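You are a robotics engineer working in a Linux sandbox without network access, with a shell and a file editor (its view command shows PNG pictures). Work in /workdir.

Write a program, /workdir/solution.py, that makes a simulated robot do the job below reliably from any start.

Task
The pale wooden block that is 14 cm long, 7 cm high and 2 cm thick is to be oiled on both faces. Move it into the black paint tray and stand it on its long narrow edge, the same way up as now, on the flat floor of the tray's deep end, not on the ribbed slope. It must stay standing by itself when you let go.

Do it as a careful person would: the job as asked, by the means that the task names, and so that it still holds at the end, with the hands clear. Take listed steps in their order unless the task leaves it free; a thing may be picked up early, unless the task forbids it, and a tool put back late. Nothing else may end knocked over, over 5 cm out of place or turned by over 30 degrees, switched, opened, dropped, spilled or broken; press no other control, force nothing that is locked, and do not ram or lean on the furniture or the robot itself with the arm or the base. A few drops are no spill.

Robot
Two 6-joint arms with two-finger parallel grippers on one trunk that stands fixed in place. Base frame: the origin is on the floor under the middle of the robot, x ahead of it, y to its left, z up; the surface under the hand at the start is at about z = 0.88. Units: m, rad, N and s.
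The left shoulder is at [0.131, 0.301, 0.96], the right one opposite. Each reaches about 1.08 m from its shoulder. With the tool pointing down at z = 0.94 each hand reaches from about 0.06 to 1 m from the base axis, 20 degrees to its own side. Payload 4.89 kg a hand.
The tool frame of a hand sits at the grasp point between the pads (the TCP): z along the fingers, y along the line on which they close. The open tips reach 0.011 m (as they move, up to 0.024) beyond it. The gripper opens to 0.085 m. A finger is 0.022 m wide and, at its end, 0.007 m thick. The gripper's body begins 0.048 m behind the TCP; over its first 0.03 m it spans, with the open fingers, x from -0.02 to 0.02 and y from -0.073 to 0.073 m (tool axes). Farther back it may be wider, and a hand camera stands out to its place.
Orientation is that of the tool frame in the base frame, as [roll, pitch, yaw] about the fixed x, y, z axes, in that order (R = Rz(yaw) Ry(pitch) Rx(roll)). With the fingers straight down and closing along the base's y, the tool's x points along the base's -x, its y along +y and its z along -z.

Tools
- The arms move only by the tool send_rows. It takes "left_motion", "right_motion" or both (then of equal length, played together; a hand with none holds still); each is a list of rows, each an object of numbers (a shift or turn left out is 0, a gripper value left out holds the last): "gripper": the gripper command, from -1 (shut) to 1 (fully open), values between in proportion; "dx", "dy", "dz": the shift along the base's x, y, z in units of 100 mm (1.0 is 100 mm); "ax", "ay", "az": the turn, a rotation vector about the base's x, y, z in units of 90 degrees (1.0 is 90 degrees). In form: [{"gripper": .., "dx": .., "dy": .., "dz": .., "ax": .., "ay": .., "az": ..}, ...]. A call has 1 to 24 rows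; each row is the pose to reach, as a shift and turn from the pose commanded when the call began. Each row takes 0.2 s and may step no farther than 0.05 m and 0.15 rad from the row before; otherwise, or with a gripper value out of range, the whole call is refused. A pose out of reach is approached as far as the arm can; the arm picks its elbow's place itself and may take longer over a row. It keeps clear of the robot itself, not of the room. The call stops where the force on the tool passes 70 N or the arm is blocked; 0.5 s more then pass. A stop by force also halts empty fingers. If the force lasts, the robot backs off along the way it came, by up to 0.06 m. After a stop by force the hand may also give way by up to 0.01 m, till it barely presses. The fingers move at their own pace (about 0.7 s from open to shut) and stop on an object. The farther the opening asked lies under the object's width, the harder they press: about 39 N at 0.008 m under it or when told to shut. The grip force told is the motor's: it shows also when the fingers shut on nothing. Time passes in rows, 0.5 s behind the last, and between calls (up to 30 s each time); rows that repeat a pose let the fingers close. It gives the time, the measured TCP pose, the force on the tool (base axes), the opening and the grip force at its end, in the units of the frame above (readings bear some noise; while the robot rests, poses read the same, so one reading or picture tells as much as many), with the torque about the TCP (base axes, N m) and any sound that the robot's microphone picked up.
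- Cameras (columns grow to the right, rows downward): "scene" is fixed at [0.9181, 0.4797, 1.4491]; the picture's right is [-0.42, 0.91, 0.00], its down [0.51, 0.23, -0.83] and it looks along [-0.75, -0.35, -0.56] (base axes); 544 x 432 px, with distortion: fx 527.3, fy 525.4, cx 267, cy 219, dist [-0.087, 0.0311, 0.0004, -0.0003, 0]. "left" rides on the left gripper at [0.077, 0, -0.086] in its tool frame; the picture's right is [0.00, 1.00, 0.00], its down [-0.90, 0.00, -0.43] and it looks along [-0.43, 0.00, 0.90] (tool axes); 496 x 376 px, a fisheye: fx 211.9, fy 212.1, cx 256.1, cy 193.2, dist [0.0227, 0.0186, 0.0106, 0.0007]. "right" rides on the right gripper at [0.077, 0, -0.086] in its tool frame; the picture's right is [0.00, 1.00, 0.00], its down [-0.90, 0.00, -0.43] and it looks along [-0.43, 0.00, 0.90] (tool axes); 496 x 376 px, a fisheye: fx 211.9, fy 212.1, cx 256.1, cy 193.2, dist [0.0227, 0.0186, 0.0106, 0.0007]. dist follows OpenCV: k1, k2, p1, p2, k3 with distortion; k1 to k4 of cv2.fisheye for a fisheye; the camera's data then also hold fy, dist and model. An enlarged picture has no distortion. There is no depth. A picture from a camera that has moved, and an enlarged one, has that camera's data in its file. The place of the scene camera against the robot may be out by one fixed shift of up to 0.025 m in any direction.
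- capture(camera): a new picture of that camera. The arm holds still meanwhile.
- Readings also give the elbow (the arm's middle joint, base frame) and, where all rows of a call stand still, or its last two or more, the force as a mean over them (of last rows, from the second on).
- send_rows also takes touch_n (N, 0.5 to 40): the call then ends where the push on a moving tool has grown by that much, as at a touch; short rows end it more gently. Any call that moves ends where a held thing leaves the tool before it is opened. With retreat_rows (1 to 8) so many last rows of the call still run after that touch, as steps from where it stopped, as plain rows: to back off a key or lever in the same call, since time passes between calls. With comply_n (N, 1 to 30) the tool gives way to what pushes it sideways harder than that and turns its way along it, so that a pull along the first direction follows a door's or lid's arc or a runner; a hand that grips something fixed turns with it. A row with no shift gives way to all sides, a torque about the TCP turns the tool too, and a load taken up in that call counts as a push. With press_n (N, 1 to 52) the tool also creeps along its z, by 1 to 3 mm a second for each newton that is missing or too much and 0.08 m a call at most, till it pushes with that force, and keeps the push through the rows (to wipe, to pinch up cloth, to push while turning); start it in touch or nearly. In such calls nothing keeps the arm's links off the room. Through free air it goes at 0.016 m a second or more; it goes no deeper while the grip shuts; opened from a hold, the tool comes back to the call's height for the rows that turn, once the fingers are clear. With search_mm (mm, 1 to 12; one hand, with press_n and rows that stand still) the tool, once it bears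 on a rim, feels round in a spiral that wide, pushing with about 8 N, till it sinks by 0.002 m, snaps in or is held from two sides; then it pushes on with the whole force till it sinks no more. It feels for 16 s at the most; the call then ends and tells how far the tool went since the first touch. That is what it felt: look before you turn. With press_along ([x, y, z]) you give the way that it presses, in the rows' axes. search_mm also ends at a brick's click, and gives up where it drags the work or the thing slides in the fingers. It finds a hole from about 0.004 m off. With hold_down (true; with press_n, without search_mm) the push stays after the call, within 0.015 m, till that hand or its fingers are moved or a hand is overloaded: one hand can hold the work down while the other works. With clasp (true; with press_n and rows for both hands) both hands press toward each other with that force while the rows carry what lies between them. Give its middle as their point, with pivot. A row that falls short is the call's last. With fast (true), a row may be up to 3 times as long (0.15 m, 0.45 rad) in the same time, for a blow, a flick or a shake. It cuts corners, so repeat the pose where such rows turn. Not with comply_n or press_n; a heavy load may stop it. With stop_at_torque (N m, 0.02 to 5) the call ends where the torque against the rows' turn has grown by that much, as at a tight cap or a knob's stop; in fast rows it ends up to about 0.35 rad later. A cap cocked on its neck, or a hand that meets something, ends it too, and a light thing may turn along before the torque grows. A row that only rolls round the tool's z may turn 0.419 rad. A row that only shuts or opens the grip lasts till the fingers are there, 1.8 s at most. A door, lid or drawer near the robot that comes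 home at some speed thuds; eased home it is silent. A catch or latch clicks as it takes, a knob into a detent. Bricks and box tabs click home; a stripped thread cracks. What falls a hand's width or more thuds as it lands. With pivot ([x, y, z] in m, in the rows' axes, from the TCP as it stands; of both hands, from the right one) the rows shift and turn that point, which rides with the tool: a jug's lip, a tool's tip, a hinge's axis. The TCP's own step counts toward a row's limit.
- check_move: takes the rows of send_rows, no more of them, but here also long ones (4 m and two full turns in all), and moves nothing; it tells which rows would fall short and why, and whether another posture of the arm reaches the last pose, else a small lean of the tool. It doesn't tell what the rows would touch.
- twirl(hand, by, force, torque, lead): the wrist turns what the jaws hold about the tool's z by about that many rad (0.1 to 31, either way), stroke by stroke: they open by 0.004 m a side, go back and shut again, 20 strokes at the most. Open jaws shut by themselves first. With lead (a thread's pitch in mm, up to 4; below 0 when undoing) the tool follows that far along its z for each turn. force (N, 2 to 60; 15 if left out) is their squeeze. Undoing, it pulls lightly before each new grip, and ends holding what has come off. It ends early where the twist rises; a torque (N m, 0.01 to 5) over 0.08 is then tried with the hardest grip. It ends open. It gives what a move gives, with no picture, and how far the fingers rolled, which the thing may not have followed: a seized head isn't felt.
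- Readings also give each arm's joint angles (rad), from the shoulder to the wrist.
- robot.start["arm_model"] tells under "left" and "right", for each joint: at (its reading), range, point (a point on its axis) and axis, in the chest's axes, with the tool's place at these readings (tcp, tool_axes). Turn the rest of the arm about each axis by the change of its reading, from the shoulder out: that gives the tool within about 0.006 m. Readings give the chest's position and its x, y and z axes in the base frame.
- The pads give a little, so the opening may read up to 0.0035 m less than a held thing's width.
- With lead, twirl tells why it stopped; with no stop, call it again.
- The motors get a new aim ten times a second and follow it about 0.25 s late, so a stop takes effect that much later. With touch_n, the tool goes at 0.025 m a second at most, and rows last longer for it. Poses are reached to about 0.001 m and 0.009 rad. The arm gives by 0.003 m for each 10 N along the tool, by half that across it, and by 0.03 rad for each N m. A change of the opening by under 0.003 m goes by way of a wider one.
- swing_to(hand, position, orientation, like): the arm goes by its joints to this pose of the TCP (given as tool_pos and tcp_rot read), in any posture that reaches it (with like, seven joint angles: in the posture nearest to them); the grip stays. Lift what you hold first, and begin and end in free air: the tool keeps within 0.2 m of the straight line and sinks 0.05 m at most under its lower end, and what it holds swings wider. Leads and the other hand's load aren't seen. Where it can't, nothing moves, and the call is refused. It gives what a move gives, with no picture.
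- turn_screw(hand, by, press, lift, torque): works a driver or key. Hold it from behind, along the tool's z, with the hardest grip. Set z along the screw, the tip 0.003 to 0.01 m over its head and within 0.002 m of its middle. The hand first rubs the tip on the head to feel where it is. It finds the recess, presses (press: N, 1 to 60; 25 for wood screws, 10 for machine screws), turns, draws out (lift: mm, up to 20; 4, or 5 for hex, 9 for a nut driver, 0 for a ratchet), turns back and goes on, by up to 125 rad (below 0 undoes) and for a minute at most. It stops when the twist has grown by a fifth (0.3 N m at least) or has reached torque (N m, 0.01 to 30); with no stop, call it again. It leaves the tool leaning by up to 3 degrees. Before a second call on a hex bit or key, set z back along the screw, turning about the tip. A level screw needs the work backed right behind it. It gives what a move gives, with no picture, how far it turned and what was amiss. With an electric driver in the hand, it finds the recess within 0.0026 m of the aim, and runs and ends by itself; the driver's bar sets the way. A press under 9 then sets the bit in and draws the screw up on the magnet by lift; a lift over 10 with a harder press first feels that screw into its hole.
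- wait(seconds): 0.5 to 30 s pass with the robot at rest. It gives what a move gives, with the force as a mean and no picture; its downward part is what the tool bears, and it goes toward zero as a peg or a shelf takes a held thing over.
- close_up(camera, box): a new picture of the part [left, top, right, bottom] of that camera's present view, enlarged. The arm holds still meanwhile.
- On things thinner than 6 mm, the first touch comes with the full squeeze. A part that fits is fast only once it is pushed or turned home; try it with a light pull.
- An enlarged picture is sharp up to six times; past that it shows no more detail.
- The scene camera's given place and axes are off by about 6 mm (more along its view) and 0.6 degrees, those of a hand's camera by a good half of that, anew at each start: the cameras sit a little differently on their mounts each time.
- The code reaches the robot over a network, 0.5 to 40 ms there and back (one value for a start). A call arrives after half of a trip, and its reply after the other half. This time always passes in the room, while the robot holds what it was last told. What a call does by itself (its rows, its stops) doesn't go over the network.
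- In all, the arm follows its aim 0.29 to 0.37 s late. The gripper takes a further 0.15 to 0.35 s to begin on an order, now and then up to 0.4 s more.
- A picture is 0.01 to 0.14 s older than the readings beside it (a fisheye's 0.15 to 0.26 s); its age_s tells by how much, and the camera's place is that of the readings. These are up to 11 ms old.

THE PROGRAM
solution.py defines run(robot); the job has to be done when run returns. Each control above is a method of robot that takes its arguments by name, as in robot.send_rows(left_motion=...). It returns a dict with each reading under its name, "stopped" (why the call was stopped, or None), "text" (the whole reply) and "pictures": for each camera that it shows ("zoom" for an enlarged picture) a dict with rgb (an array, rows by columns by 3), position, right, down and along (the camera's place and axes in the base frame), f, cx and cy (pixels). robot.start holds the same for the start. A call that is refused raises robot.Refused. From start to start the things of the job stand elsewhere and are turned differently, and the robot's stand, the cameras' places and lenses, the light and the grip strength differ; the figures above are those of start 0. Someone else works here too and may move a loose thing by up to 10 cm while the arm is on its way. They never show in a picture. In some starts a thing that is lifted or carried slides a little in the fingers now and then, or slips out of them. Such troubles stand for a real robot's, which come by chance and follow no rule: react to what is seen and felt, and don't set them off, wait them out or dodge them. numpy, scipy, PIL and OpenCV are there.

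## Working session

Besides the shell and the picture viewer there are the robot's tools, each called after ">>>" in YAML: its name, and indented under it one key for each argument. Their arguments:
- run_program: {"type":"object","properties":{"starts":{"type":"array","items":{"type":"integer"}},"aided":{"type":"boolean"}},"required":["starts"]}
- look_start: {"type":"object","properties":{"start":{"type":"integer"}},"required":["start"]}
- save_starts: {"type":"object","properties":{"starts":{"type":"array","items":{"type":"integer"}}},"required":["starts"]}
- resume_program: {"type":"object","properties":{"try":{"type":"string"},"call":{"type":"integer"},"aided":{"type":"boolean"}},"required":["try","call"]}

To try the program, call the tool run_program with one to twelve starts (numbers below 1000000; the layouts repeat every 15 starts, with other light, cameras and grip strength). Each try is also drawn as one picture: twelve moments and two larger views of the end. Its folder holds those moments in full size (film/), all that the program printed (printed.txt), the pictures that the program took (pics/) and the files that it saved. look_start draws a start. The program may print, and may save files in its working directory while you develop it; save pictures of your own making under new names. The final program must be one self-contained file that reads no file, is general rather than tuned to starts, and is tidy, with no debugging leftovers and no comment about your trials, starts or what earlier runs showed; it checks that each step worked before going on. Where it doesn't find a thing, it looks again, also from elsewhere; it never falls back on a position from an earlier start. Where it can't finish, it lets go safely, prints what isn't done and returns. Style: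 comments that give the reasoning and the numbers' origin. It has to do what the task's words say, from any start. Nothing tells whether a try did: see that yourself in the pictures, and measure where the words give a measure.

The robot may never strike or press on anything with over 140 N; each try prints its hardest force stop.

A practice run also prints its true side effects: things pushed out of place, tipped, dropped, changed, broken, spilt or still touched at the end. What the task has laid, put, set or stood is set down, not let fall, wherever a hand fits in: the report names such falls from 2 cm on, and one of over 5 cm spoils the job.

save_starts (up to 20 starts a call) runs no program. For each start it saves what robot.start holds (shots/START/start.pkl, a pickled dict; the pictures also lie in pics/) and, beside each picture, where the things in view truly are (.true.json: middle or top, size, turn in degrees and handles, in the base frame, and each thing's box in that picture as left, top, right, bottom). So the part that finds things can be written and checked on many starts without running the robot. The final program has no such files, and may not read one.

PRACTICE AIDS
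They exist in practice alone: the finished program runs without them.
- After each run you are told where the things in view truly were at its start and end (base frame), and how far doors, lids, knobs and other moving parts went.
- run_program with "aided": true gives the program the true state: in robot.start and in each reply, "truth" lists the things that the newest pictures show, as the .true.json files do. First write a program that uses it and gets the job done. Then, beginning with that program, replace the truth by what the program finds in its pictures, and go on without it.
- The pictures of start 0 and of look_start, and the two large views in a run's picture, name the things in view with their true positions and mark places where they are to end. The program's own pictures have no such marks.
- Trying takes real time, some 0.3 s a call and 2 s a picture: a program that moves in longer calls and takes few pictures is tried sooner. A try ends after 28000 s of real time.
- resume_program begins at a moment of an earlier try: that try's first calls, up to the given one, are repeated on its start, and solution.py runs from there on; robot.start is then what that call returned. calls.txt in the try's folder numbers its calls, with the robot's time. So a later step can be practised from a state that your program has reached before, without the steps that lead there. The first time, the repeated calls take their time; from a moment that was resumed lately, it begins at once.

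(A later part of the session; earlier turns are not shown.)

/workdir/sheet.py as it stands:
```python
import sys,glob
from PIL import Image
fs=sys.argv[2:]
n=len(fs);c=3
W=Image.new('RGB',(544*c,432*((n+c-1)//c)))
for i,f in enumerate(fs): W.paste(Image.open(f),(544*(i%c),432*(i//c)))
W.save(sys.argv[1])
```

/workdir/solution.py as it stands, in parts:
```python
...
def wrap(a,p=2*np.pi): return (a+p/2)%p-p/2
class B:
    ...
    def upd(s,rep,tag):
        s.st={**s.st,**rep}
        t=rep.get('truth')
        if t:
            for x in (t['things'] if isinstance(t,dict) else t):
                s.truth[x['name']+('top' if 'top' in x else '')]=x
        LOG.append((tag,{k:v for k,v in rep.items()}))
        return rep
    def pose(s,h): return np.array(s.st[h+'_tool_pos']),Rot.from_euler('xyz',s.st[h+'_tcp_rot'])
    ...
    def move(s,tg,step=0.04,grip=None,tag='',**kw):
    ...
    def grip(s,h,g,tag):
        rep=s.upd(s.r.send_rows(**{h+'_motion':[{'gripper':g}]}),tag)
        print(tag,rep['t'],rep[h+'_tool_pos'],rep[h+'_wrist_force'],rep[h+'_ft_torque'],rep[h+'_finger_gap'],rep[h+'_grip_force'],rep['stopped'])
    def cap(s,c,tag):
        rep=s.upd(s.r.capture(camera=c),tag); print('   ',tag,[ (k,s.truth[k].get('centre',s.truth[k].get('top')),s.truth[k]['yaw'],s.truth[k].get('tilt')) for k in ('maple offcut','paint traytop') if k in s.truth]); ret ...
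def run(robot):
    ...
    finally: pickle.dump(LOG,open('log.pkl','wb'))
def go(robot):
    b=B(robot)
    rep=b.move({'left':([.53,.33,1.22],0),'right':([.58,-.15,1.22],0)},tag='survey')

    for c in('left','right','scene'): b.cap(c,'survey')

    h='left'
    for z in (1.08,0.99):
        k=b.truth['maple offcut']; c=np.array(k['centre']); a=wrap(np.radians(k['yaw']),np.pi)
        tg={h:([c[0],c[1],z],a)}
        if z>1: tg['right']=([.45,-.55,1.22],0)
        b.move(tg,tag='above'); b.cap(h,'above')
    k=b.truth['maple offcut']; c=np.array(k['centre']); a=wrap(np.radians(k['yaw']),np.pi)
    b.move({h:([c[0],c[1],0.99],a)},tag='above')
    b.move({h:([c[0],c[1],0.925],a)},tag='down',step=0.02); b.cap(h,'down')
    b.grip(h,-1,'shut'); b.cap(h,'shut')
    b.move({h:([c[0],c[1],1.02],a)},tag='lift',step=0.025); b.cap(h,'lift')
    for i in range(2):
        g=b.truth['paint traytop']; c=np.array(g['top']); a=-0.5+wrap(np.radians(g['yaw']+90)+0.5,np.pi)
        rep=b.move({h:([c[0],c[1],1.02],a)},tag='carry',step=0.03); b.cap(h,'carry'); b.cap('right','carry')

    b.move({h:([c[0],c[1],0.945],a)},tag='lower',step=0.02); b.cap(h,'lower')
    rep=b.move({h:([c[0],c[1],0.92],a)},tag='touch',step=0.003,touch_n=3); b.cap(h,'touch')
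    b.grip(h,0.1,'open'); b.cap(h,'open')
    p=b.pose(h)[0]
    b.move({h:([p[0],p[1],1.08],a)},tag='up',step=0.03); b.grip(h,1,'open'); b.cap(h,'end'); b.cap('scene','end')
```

View /workdir/runs/003_start13/film.png

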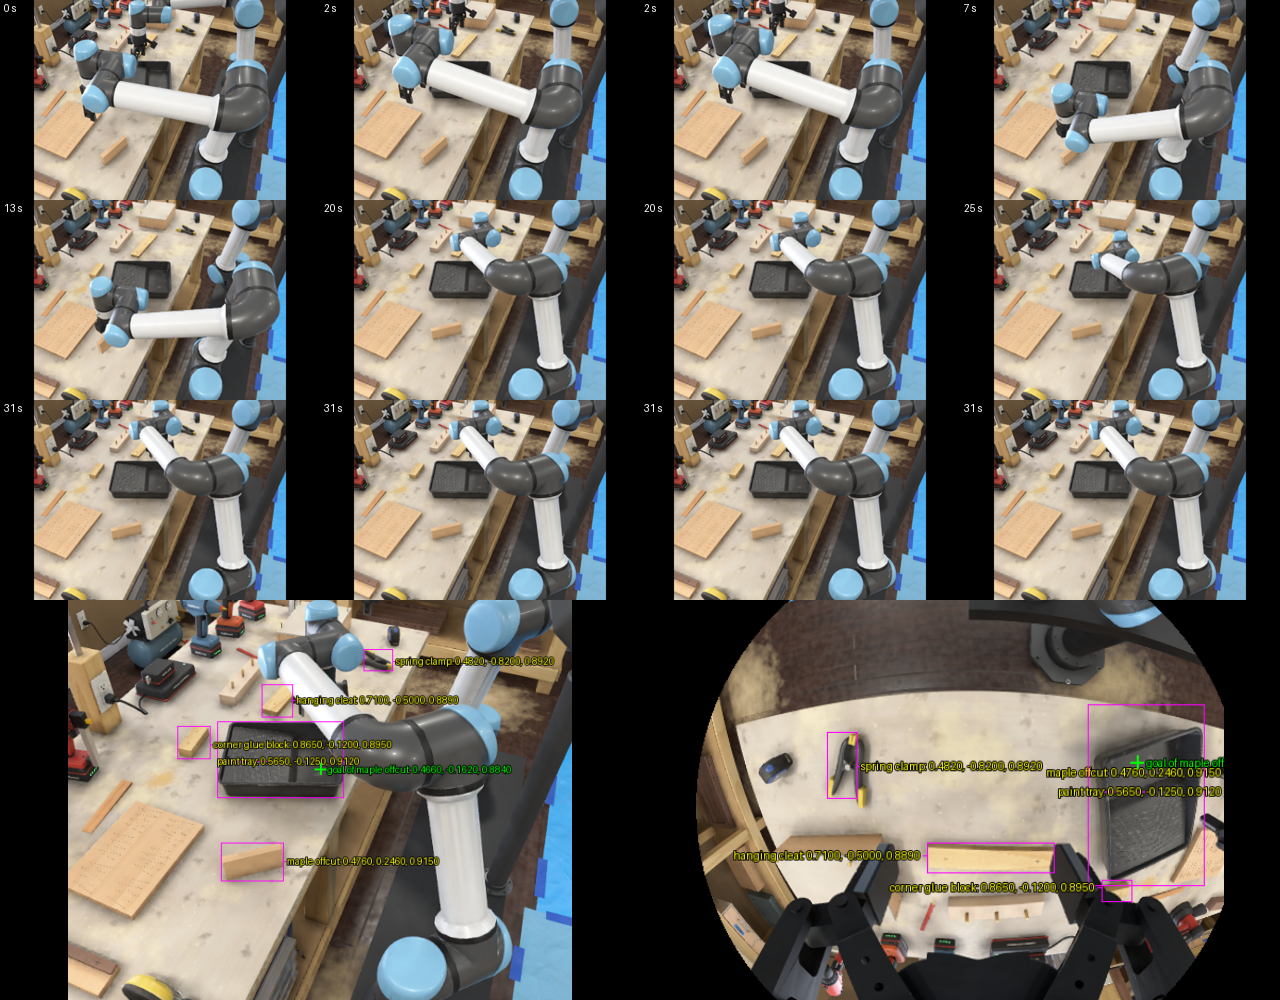

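```bash
cd /workdir; cat > data.py <<'E'
import pickle,glob,numpy as np
def load(run):
    L=pickle.load(open(run+'/log.pkl','rb')); out=[]; st={}; truth={}
    for i,(tag,rep) in enumerate(L):
        st={**st,**rep}
        t=rep.get('truth')
        if t:
            for x in (t['things'] if isinstance(t,dict) else t): truth[x['name']+('top' if 'top' in x else '')]=x
        for c,p in rep.get('pictures',{}).items():
            out.append(dict(run=run,i=i,tag=tag,cam=c,pic=p,st=st,truth=dict(truth)))
    return out
E
cat > col.py <<'E'
from data import *
import cv2
from PIL import Image
rows=[]
for run in sorted(glob.glob('runs/00[23]*')):
    D=load(run)
    ims=[]
    for d in [d for d in D if d['cam']=='left' and d['tag'] in('survey','above')][:2]:
        rgb=d['pic']['rgb'].astype(np.float32)
        l=np.log(cv2.GaussianBlur(rgb,(0,0),0.8)+8)
        rg=l[...,0]-l[...,1]; gb=l[...,1]-l[...,2]
        y=rgb.mean(2); m=y>np.percentile(y,55)
        rg-=np.median(rg[m]); gb-=np.median(gb[m])
        f=lambda a:np.repeat(np.clip(a*600+60,0,255)[...,None],3,2)
        ims+= [rgb,f(rg),f(gb)]
    rows.append(np.hstack(ims))
    print(run,np.median(rgb[m],0))
A=np.vstack(rows).astype(np.uint8)
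Image.fromarray(A[:376*7]).resize((496*6*6//10,376*7*6//10)).save('pics/c1.png')
Image.fromarray(A[376*7:]).resize((496*6*6//10,376*7*6//10)).save('pics/c2.png')
print(d['truth']['maple offcut'])
E
python col.py
```

```text
runs/002_start0 [201. 172. 143.]
runs/002_start5 [183. 175. 162.]
runs/003_start1 [202. 187. 173.]
runs/003_start10 [195. 188. 174.]
runs/003_start11 [209. 182. 158.]
runs/003_start12 [236. 209. 184.]
runs/003_start13 [234. 209. 179.]
runs/003_start2 [192. 182. 159.]
runs/003_start3 [199. 184. 168.]
runs/003_start4 [206. 189. 168.]
runs/003_start6 [216. 195. 171.]
runs/003_start7 [198. 187. 174.]
runs/003_start8 [207. 187. 166.]
runs/003_start9 [168. 162. 147.]
{'name': 'maple offcut', 'centre': [0.379, 0.221, 0.915], 'size': [0.14, 0.019, 0.07], 'yaw': 43.0, 'tilt': 0, 'foot_top_z': [0.88, 0.95]}
```

View /workdir/pics/c1.png

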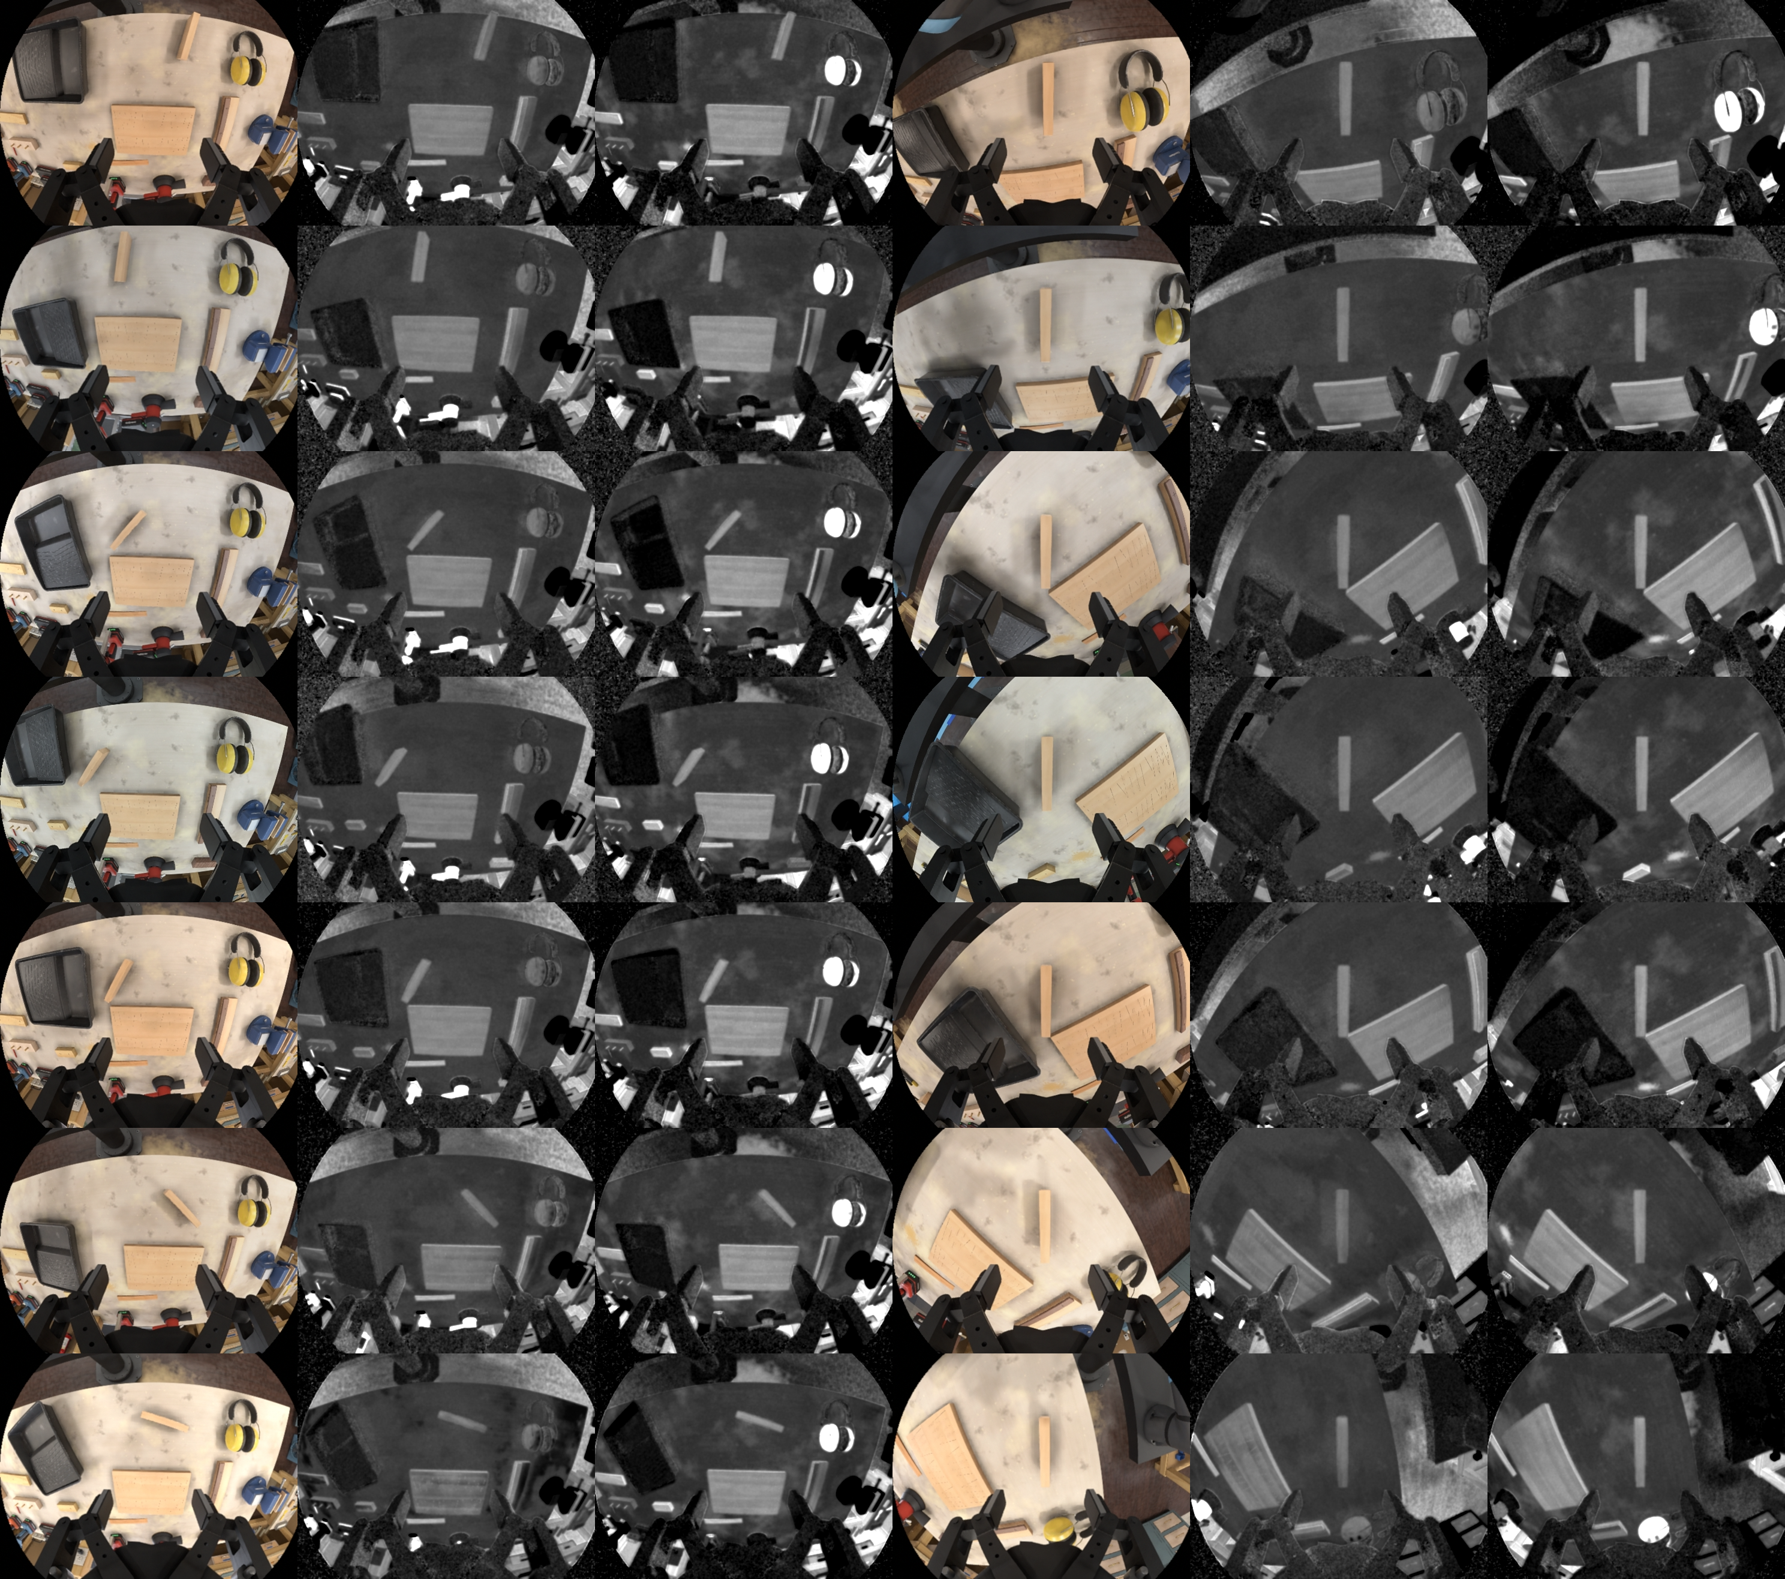

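```bash
cd /workdir; cp solution.py aided1.py; python - <<'E'
s=open('aided1.py').read()
s=s[:s.index('def go(robot)')]+'''
def go(robot):
    b=B(robot)
    k=b.truth['maple offcut']; c=np.array(k['centre']); a=wrap(np.radians(k['yaw']),np.pi)
    g=b.truth['paint tray']; tc=np.array(g['centre']); ty=np.radians(g['yaw'])
    n=np.array([-np.sin(a),np.cos(a),0])
    for sgn in (1,-1):
        b.move({'left':(c+sgn*0.09*n+[0.03,0,0.085],a)},tag='face'); rep=b.cap('left','face')
        p=rep['pictures']['left']; d=c-p['position']; v=np.array([d@p['right'],d@p['down'],d@p['along']]); r=np.hypot(*v[:2]); th=np.arctan2(r,v[2])
        u=np.array([p['cx'],p['cy']])+p['f']*th*v[:2]/r
        z=b.upd(b.r.close_up(camera='left',box=[int(u[0]-70),int(max(0,u[1]-90)),int(u[0]+70),int(u[1]+90)]),'zoom'); print(z['text'],{k:v for k,v in z['pictures']['zoom'].items() if k!='rgb'})
    b.move({'left':([.45,.45,1.2],0)})
    h='right'
    ex=np.array([np.cos(ty),np.sin(ty),0]); ey=np.array([-ex[1],ex[0],0]); hd=wrap(ty+np.pi/2,np.pi)
    b.move({h:(np.r_[tc[:2],1.08]+[0.06,0,0],hd)}); b.cap(h,'tray')
    z=b.upd(b.r.close_up(camera=h,box=[100,0,400,230]),'zoom')
    b.grip(h,-1,'shut')
    pts=[(-0.22,0)]+[(x,0) for x in(-0.165,-0.105,-0.07,-0.06,-0.05,-0.04,-0.03,0,0.05,0.1,0.14,0.166)]+[(0.05,0.1),(-0.1,0.1),(-0.1,0.135)]
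    for x,y in pts:
        p=tc+x*ex+y*ey
        b.move({h:([p[0],p[1],0.975],hd)},tag='m')
        b.move({h:([p[0],p[1],0.89],hd)},tag='m',step=0.006,touch_n=2)
        q=b.pose(h)[0]; print('PROBE',round((q-tc)@ex,4),round((q-tc)@ey,4),q[2])
        b.move({h:([q[0],q[1],0.975],hd)},tag='m')
'''
open('solution.py','w').write(s)
E
```

```text
(no output)
```

>>> run_program:
  starts: [0]
  aided: true

```text
start 0: the program ran to its end; ended at 98 s after 59 calls; force stops 0; side effects: none; picture: runs/004_start0/film.png
truly, at the start (base frame, m): maple offcut middle [0.385, 0.424, 0.915], turned 165.0 degrees; paint tray top [0.439, 0.042, 0.884], turned -94.0 degrees; paint tray middle [0.432, -0.063, 0.912], turned -94.0 degrees; ear defenders middle [0.42, 0.65, 0.921], turned 90.0 degrees; maple end panel middle [0.72, 0.32, 0.889], turned 88.0 degrees; cedar shim middle [0.9, 0.2, 0.884], turned 94.0 degrees; brad nailer safety tip middle [0.968, 0.102, 1.084], slid to -0.0 (shut 0.0, open 0.006); panel with scribe moulding middle [0.72, 0.62, 0.893], turned -179.0 degrees
truly, at the end (base frame, m): maple offcut middle [0.385, 0.424, 0.915], turned 165.0 degrees; paint tray top [0.439, 0.042, 0.884], turned -94.0 degrees; paint tray middle [0.432, -0.064, 0.913], turned -94.0 degrees; maple end panel middle [0.72, 0.32, 0.889], turned 88.0 degrees; ear defenders middle [0.42, 0.65, 0.921], turned 90.0 degrees; cedar shim middle [0.9, 0.2, 0.884], turned 94.0 degrees; corner glue block middle [0.951, -0.12, 0.895], turned 95.0 degrees; panel with scribe moulding middle [0.72, 0.62, 0.893], turned -179.0 degrees
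truly, parts that move: brad nailer safety tip slides from 0 (shut) to 6 (open) mm: -0 at the start, -0 to -0 on the way, -0 at the end
```

```bash
cd /workdir; grep -E 'PROBE|position' runs/004_start0/out.txt | cut -c1-400; ls runs/004_start0/pics; python - <<'E'
from PIL import Image
import glob
fs=sorted(glob.glob('runs/004_start0/pics/*zoom.png'))
ims=[Image.open(f) for f in fs]; print([i.size for i in ims])
W=Image.new('RGB',(sum(i.width for i in ims),max(i.height for i in ims)));x=0
for i in ims: W.paste(i,(x,0)); x+=i.width
W.save('pics/s.png')
E
```

```text
1.97 times; it has an f, cx and cy of its own {'position': array([0.3645, 0.5315, 1.0873]), 'right': array([2.606e-01, 9.654e-01, 6.000e-04]), 'down': array([ 0.8712, -0.2354,  0.4308]), 'along': array([ 0.4161, -0.1118, -0.9024]), 'f': 416.9, 'cx': 539.4, 'cy': 352.9, 'age_s': 0.173}
2.07 times; it has an f, cx and cy of its own {'position': array([0.317 , 0.3571, 1.0865]), 'right': array([0.2602, 0.9656, 0.0028]), 'down': array([ 0.8709, -0.236 ,  0.4309]), 'along': array([ 0.4168, -0.1097, -0.9023]), 'f': 437.9, 'cx': -2.8, 'cy': 352.7, 'age_s': 0.18}
PROBE -0.2193 0.0005 0.9039
PROBE -0.1649 0.0004 0.9689
PROBE -0.1053 0.0007 0.9077
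PROBE -0.0703 0.0009 0.9078
PROBE -0.0604 0.0004 0.9078
PROBE -0.0497 0.0008 0.9076
PROBE -0.0406 -0.0 0.9141
PROBE -0.0299 0.0008 0.9252
PROBE 0.0 0.0008 0.9345
PROBE 0.0489 0.0 0.9417
PROBE 0.0995 0.0008 0.9487
PROBE 0.1396 0.0001 0.9546
PROBE 0.1657 0.0008 0.9688
PROBE 0.0502 0.0997 0.9419
PROBE -0.0999 0.1002 0.9078
PROBE -0.1005 0.1348 0.9688
000_left.json
000_left.png
000_right.json
000_right.png
000_scene.json
000_scene.png
002_left.json
002_left.png
003_zoom.json
003_zoom.png
005_left.json
005_left.png
006_zoom.json
006_zoom.png
010_right.json
010_right.png
011_zoom.json
011_zoom.png
[(496, 496), (496, 496), (496, 496)]
```

View /workdir/pics/s.png

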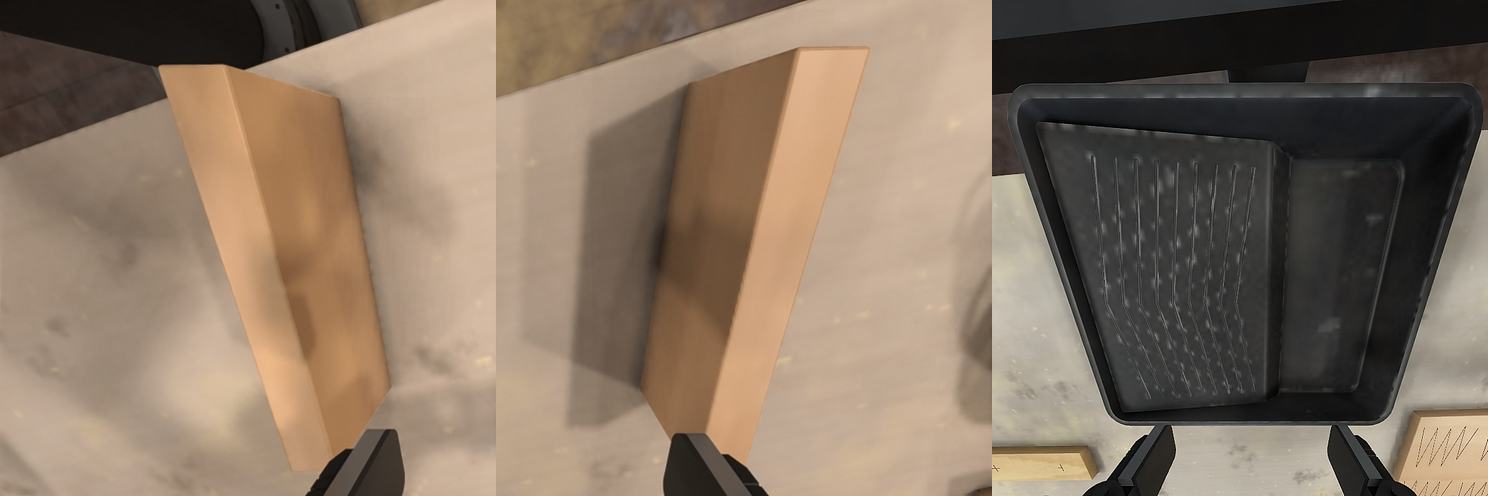

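```bash
cd /workdir; cat > chk.py <<'E'
from data import *
import cv2
from scipy.spatial.transform import Rotation as Rot
for run in sorted(glob.glob('runs/00[23]*')):
    D=load(run)
    for d in [d for d in D if d['tag']=='survey' and d['cam']!='scene']:
        p=d['pic']; h=d['cam']; R=Rot.from_euler('xyz',d['st'][h+'_tcp_rot']); y=p['rgb'].mean(2)
        yy,xx=np.mgrid[:y.shape[0],:y.shape[1]]; r=np.hypot(xx-p['cx'],yy-p['cy'])
        print(run[-7:],h,p['model'],p['rgb'].shape,p['f'],p['cx'],p['cy'],np.round(R.inv().apply(p['position']-d['st'][h+'_tool_pos']),3),np.round(R.inv().apply(p['along']),2),p['dist'],'rmax',np.round(r[y>60].max()))
E
python chk.py | awk 'NR%2==1'; python sheet.py pics/s.png runs/003_start{4,9,13,3,10,7}/pics/0{22,23}_left.png 2>/dev/null; python - <<'E'
from data import *
from PIL import Image
W=Image.new('RGB',(496*4,376*3))
for i,s in enumerate((4,9,3,10,7,1)):
    D=load(f'runs/003_start{s}')
    d=[d for d in D if d['tag']=='carry' and d['cam']=='left'][-1]; e=[d for d in D if d['tag']=='touch'][-1]
    W.paste(Image.fromarray(d['pic']['rgb']),(992*(i%2),376*(i//2))); W.paste(Image.fromarray(e['pic']['rgb']),(992*(i%2)+496,376*(i//2)))
W.resize((1488,846)).save('pics/s.png')
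E
```

```text
_start0 left fisheye (376, 496, 3) 211.9 256.1 193.2 [ 0.076  0.    -0.087] [-0.43  0.    0.9 ] [0.0227 0.0186 0.0106 0.0007] rmax 257.0
_start5 left fisheye (376, 496, 3) 211.9 256.1 193.2 [ 0.077 -0.    -0.087] [-0.43  0.    0.9 ] [0.0227 0.0186 0.0106 0.0007] rmax 257.0
_start1 left fisheye (376, 496, 3) 211.9 256.1 193.2 [ 0.076 -0.    -0.087] [-0.43  0.    0.9 ] [0.0227 0.0186 0.0106 0.0007] rmax 257.0
start10 left fisheye (376, 496, 3) 211.9 256.1 193.2 [ 0.077  0.    -0.086] [-0.43  0.    0.9 ] [0.0227 0.0186 0.0106 0.0007] rmax 257.0
start11 left fisheye (376, 496, 3) 211.9 256.1 193.2 [ 0.077 -0.001 -0.087] [-0.43  0.    0.9 ] [0.0227 0.0186 0.0106 0.0007] rmax 257.0
start12 left fisheye (376, 496, 3) 211.9 256.1 193.2 [ 0.076 -0.    -0.087] [-0.43 -0.    0.9 ] [0.0227 0.0186 0.0106 0.0007] rmax 257.0
start13 left fisheye (376, 496, 3) 211.9 256.1 193.2 [ 0.077  0.    -0.087] [-0.43  0.    0.9 ] [0.0227 0.0186 0.0106 0.0007] rmax 258.0
_start2 left fisheye (376, 496, 3) 211.9 256.1 193.2 [ 0.076 -0.    -0.087] [-0.43  0.    0.9 ] [0.0227 0.0186 0.0106 0.0007] rmax 257.0
_start3 left fisheye (376, 496, 3) 211.9 256.1 193.2 [ 0.077  0.    -0.087] [-0.43  0.    0.9 ] [0.0227 0.0186 0.0106 0.0007] rmax 258.0
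_start4 left fisheye (376, 496, 3) 211.9 256.1 193.2 [ 0.077  0.    -0.087] [-0.43 -0.    0.9 ] [0.0227 0.0186 0.0106 0.0007] rmax 257.0
_start6 left fisheye (376, 496, 3) 211.9 256.1 193.2 [ 0.077  0.    -0.086] [-0.43  0.    0.9 ] [0.0227 0.0186 0.0106 0.0007] rmax 258.0
_start7 left fisheye (376, 496, 3) 211.9 256.1 193.2 [ 0.076 -0.    -0.087] [-0.43  0.    0.9 ] [0.0227 0.0186 0.0106 0.0007] rmax 257.0
_start8 left fisheye (376, 496, 3) 211.9 256.1 193.2 [ 0.077 -0.    -0.087] [-0.43 -0.    0.9 ] [0.0227 0.0186 0.0106 0.0007] rmax 257.0
_start9 left fisheye (376, 496, 3) 211.9 256.1 193.2 [ 0.077  0.001 -0.087] [-0.43 -0.    0.9 ] [0.0227 0.0186 0.0106 0.0007] rmax 257.0
```

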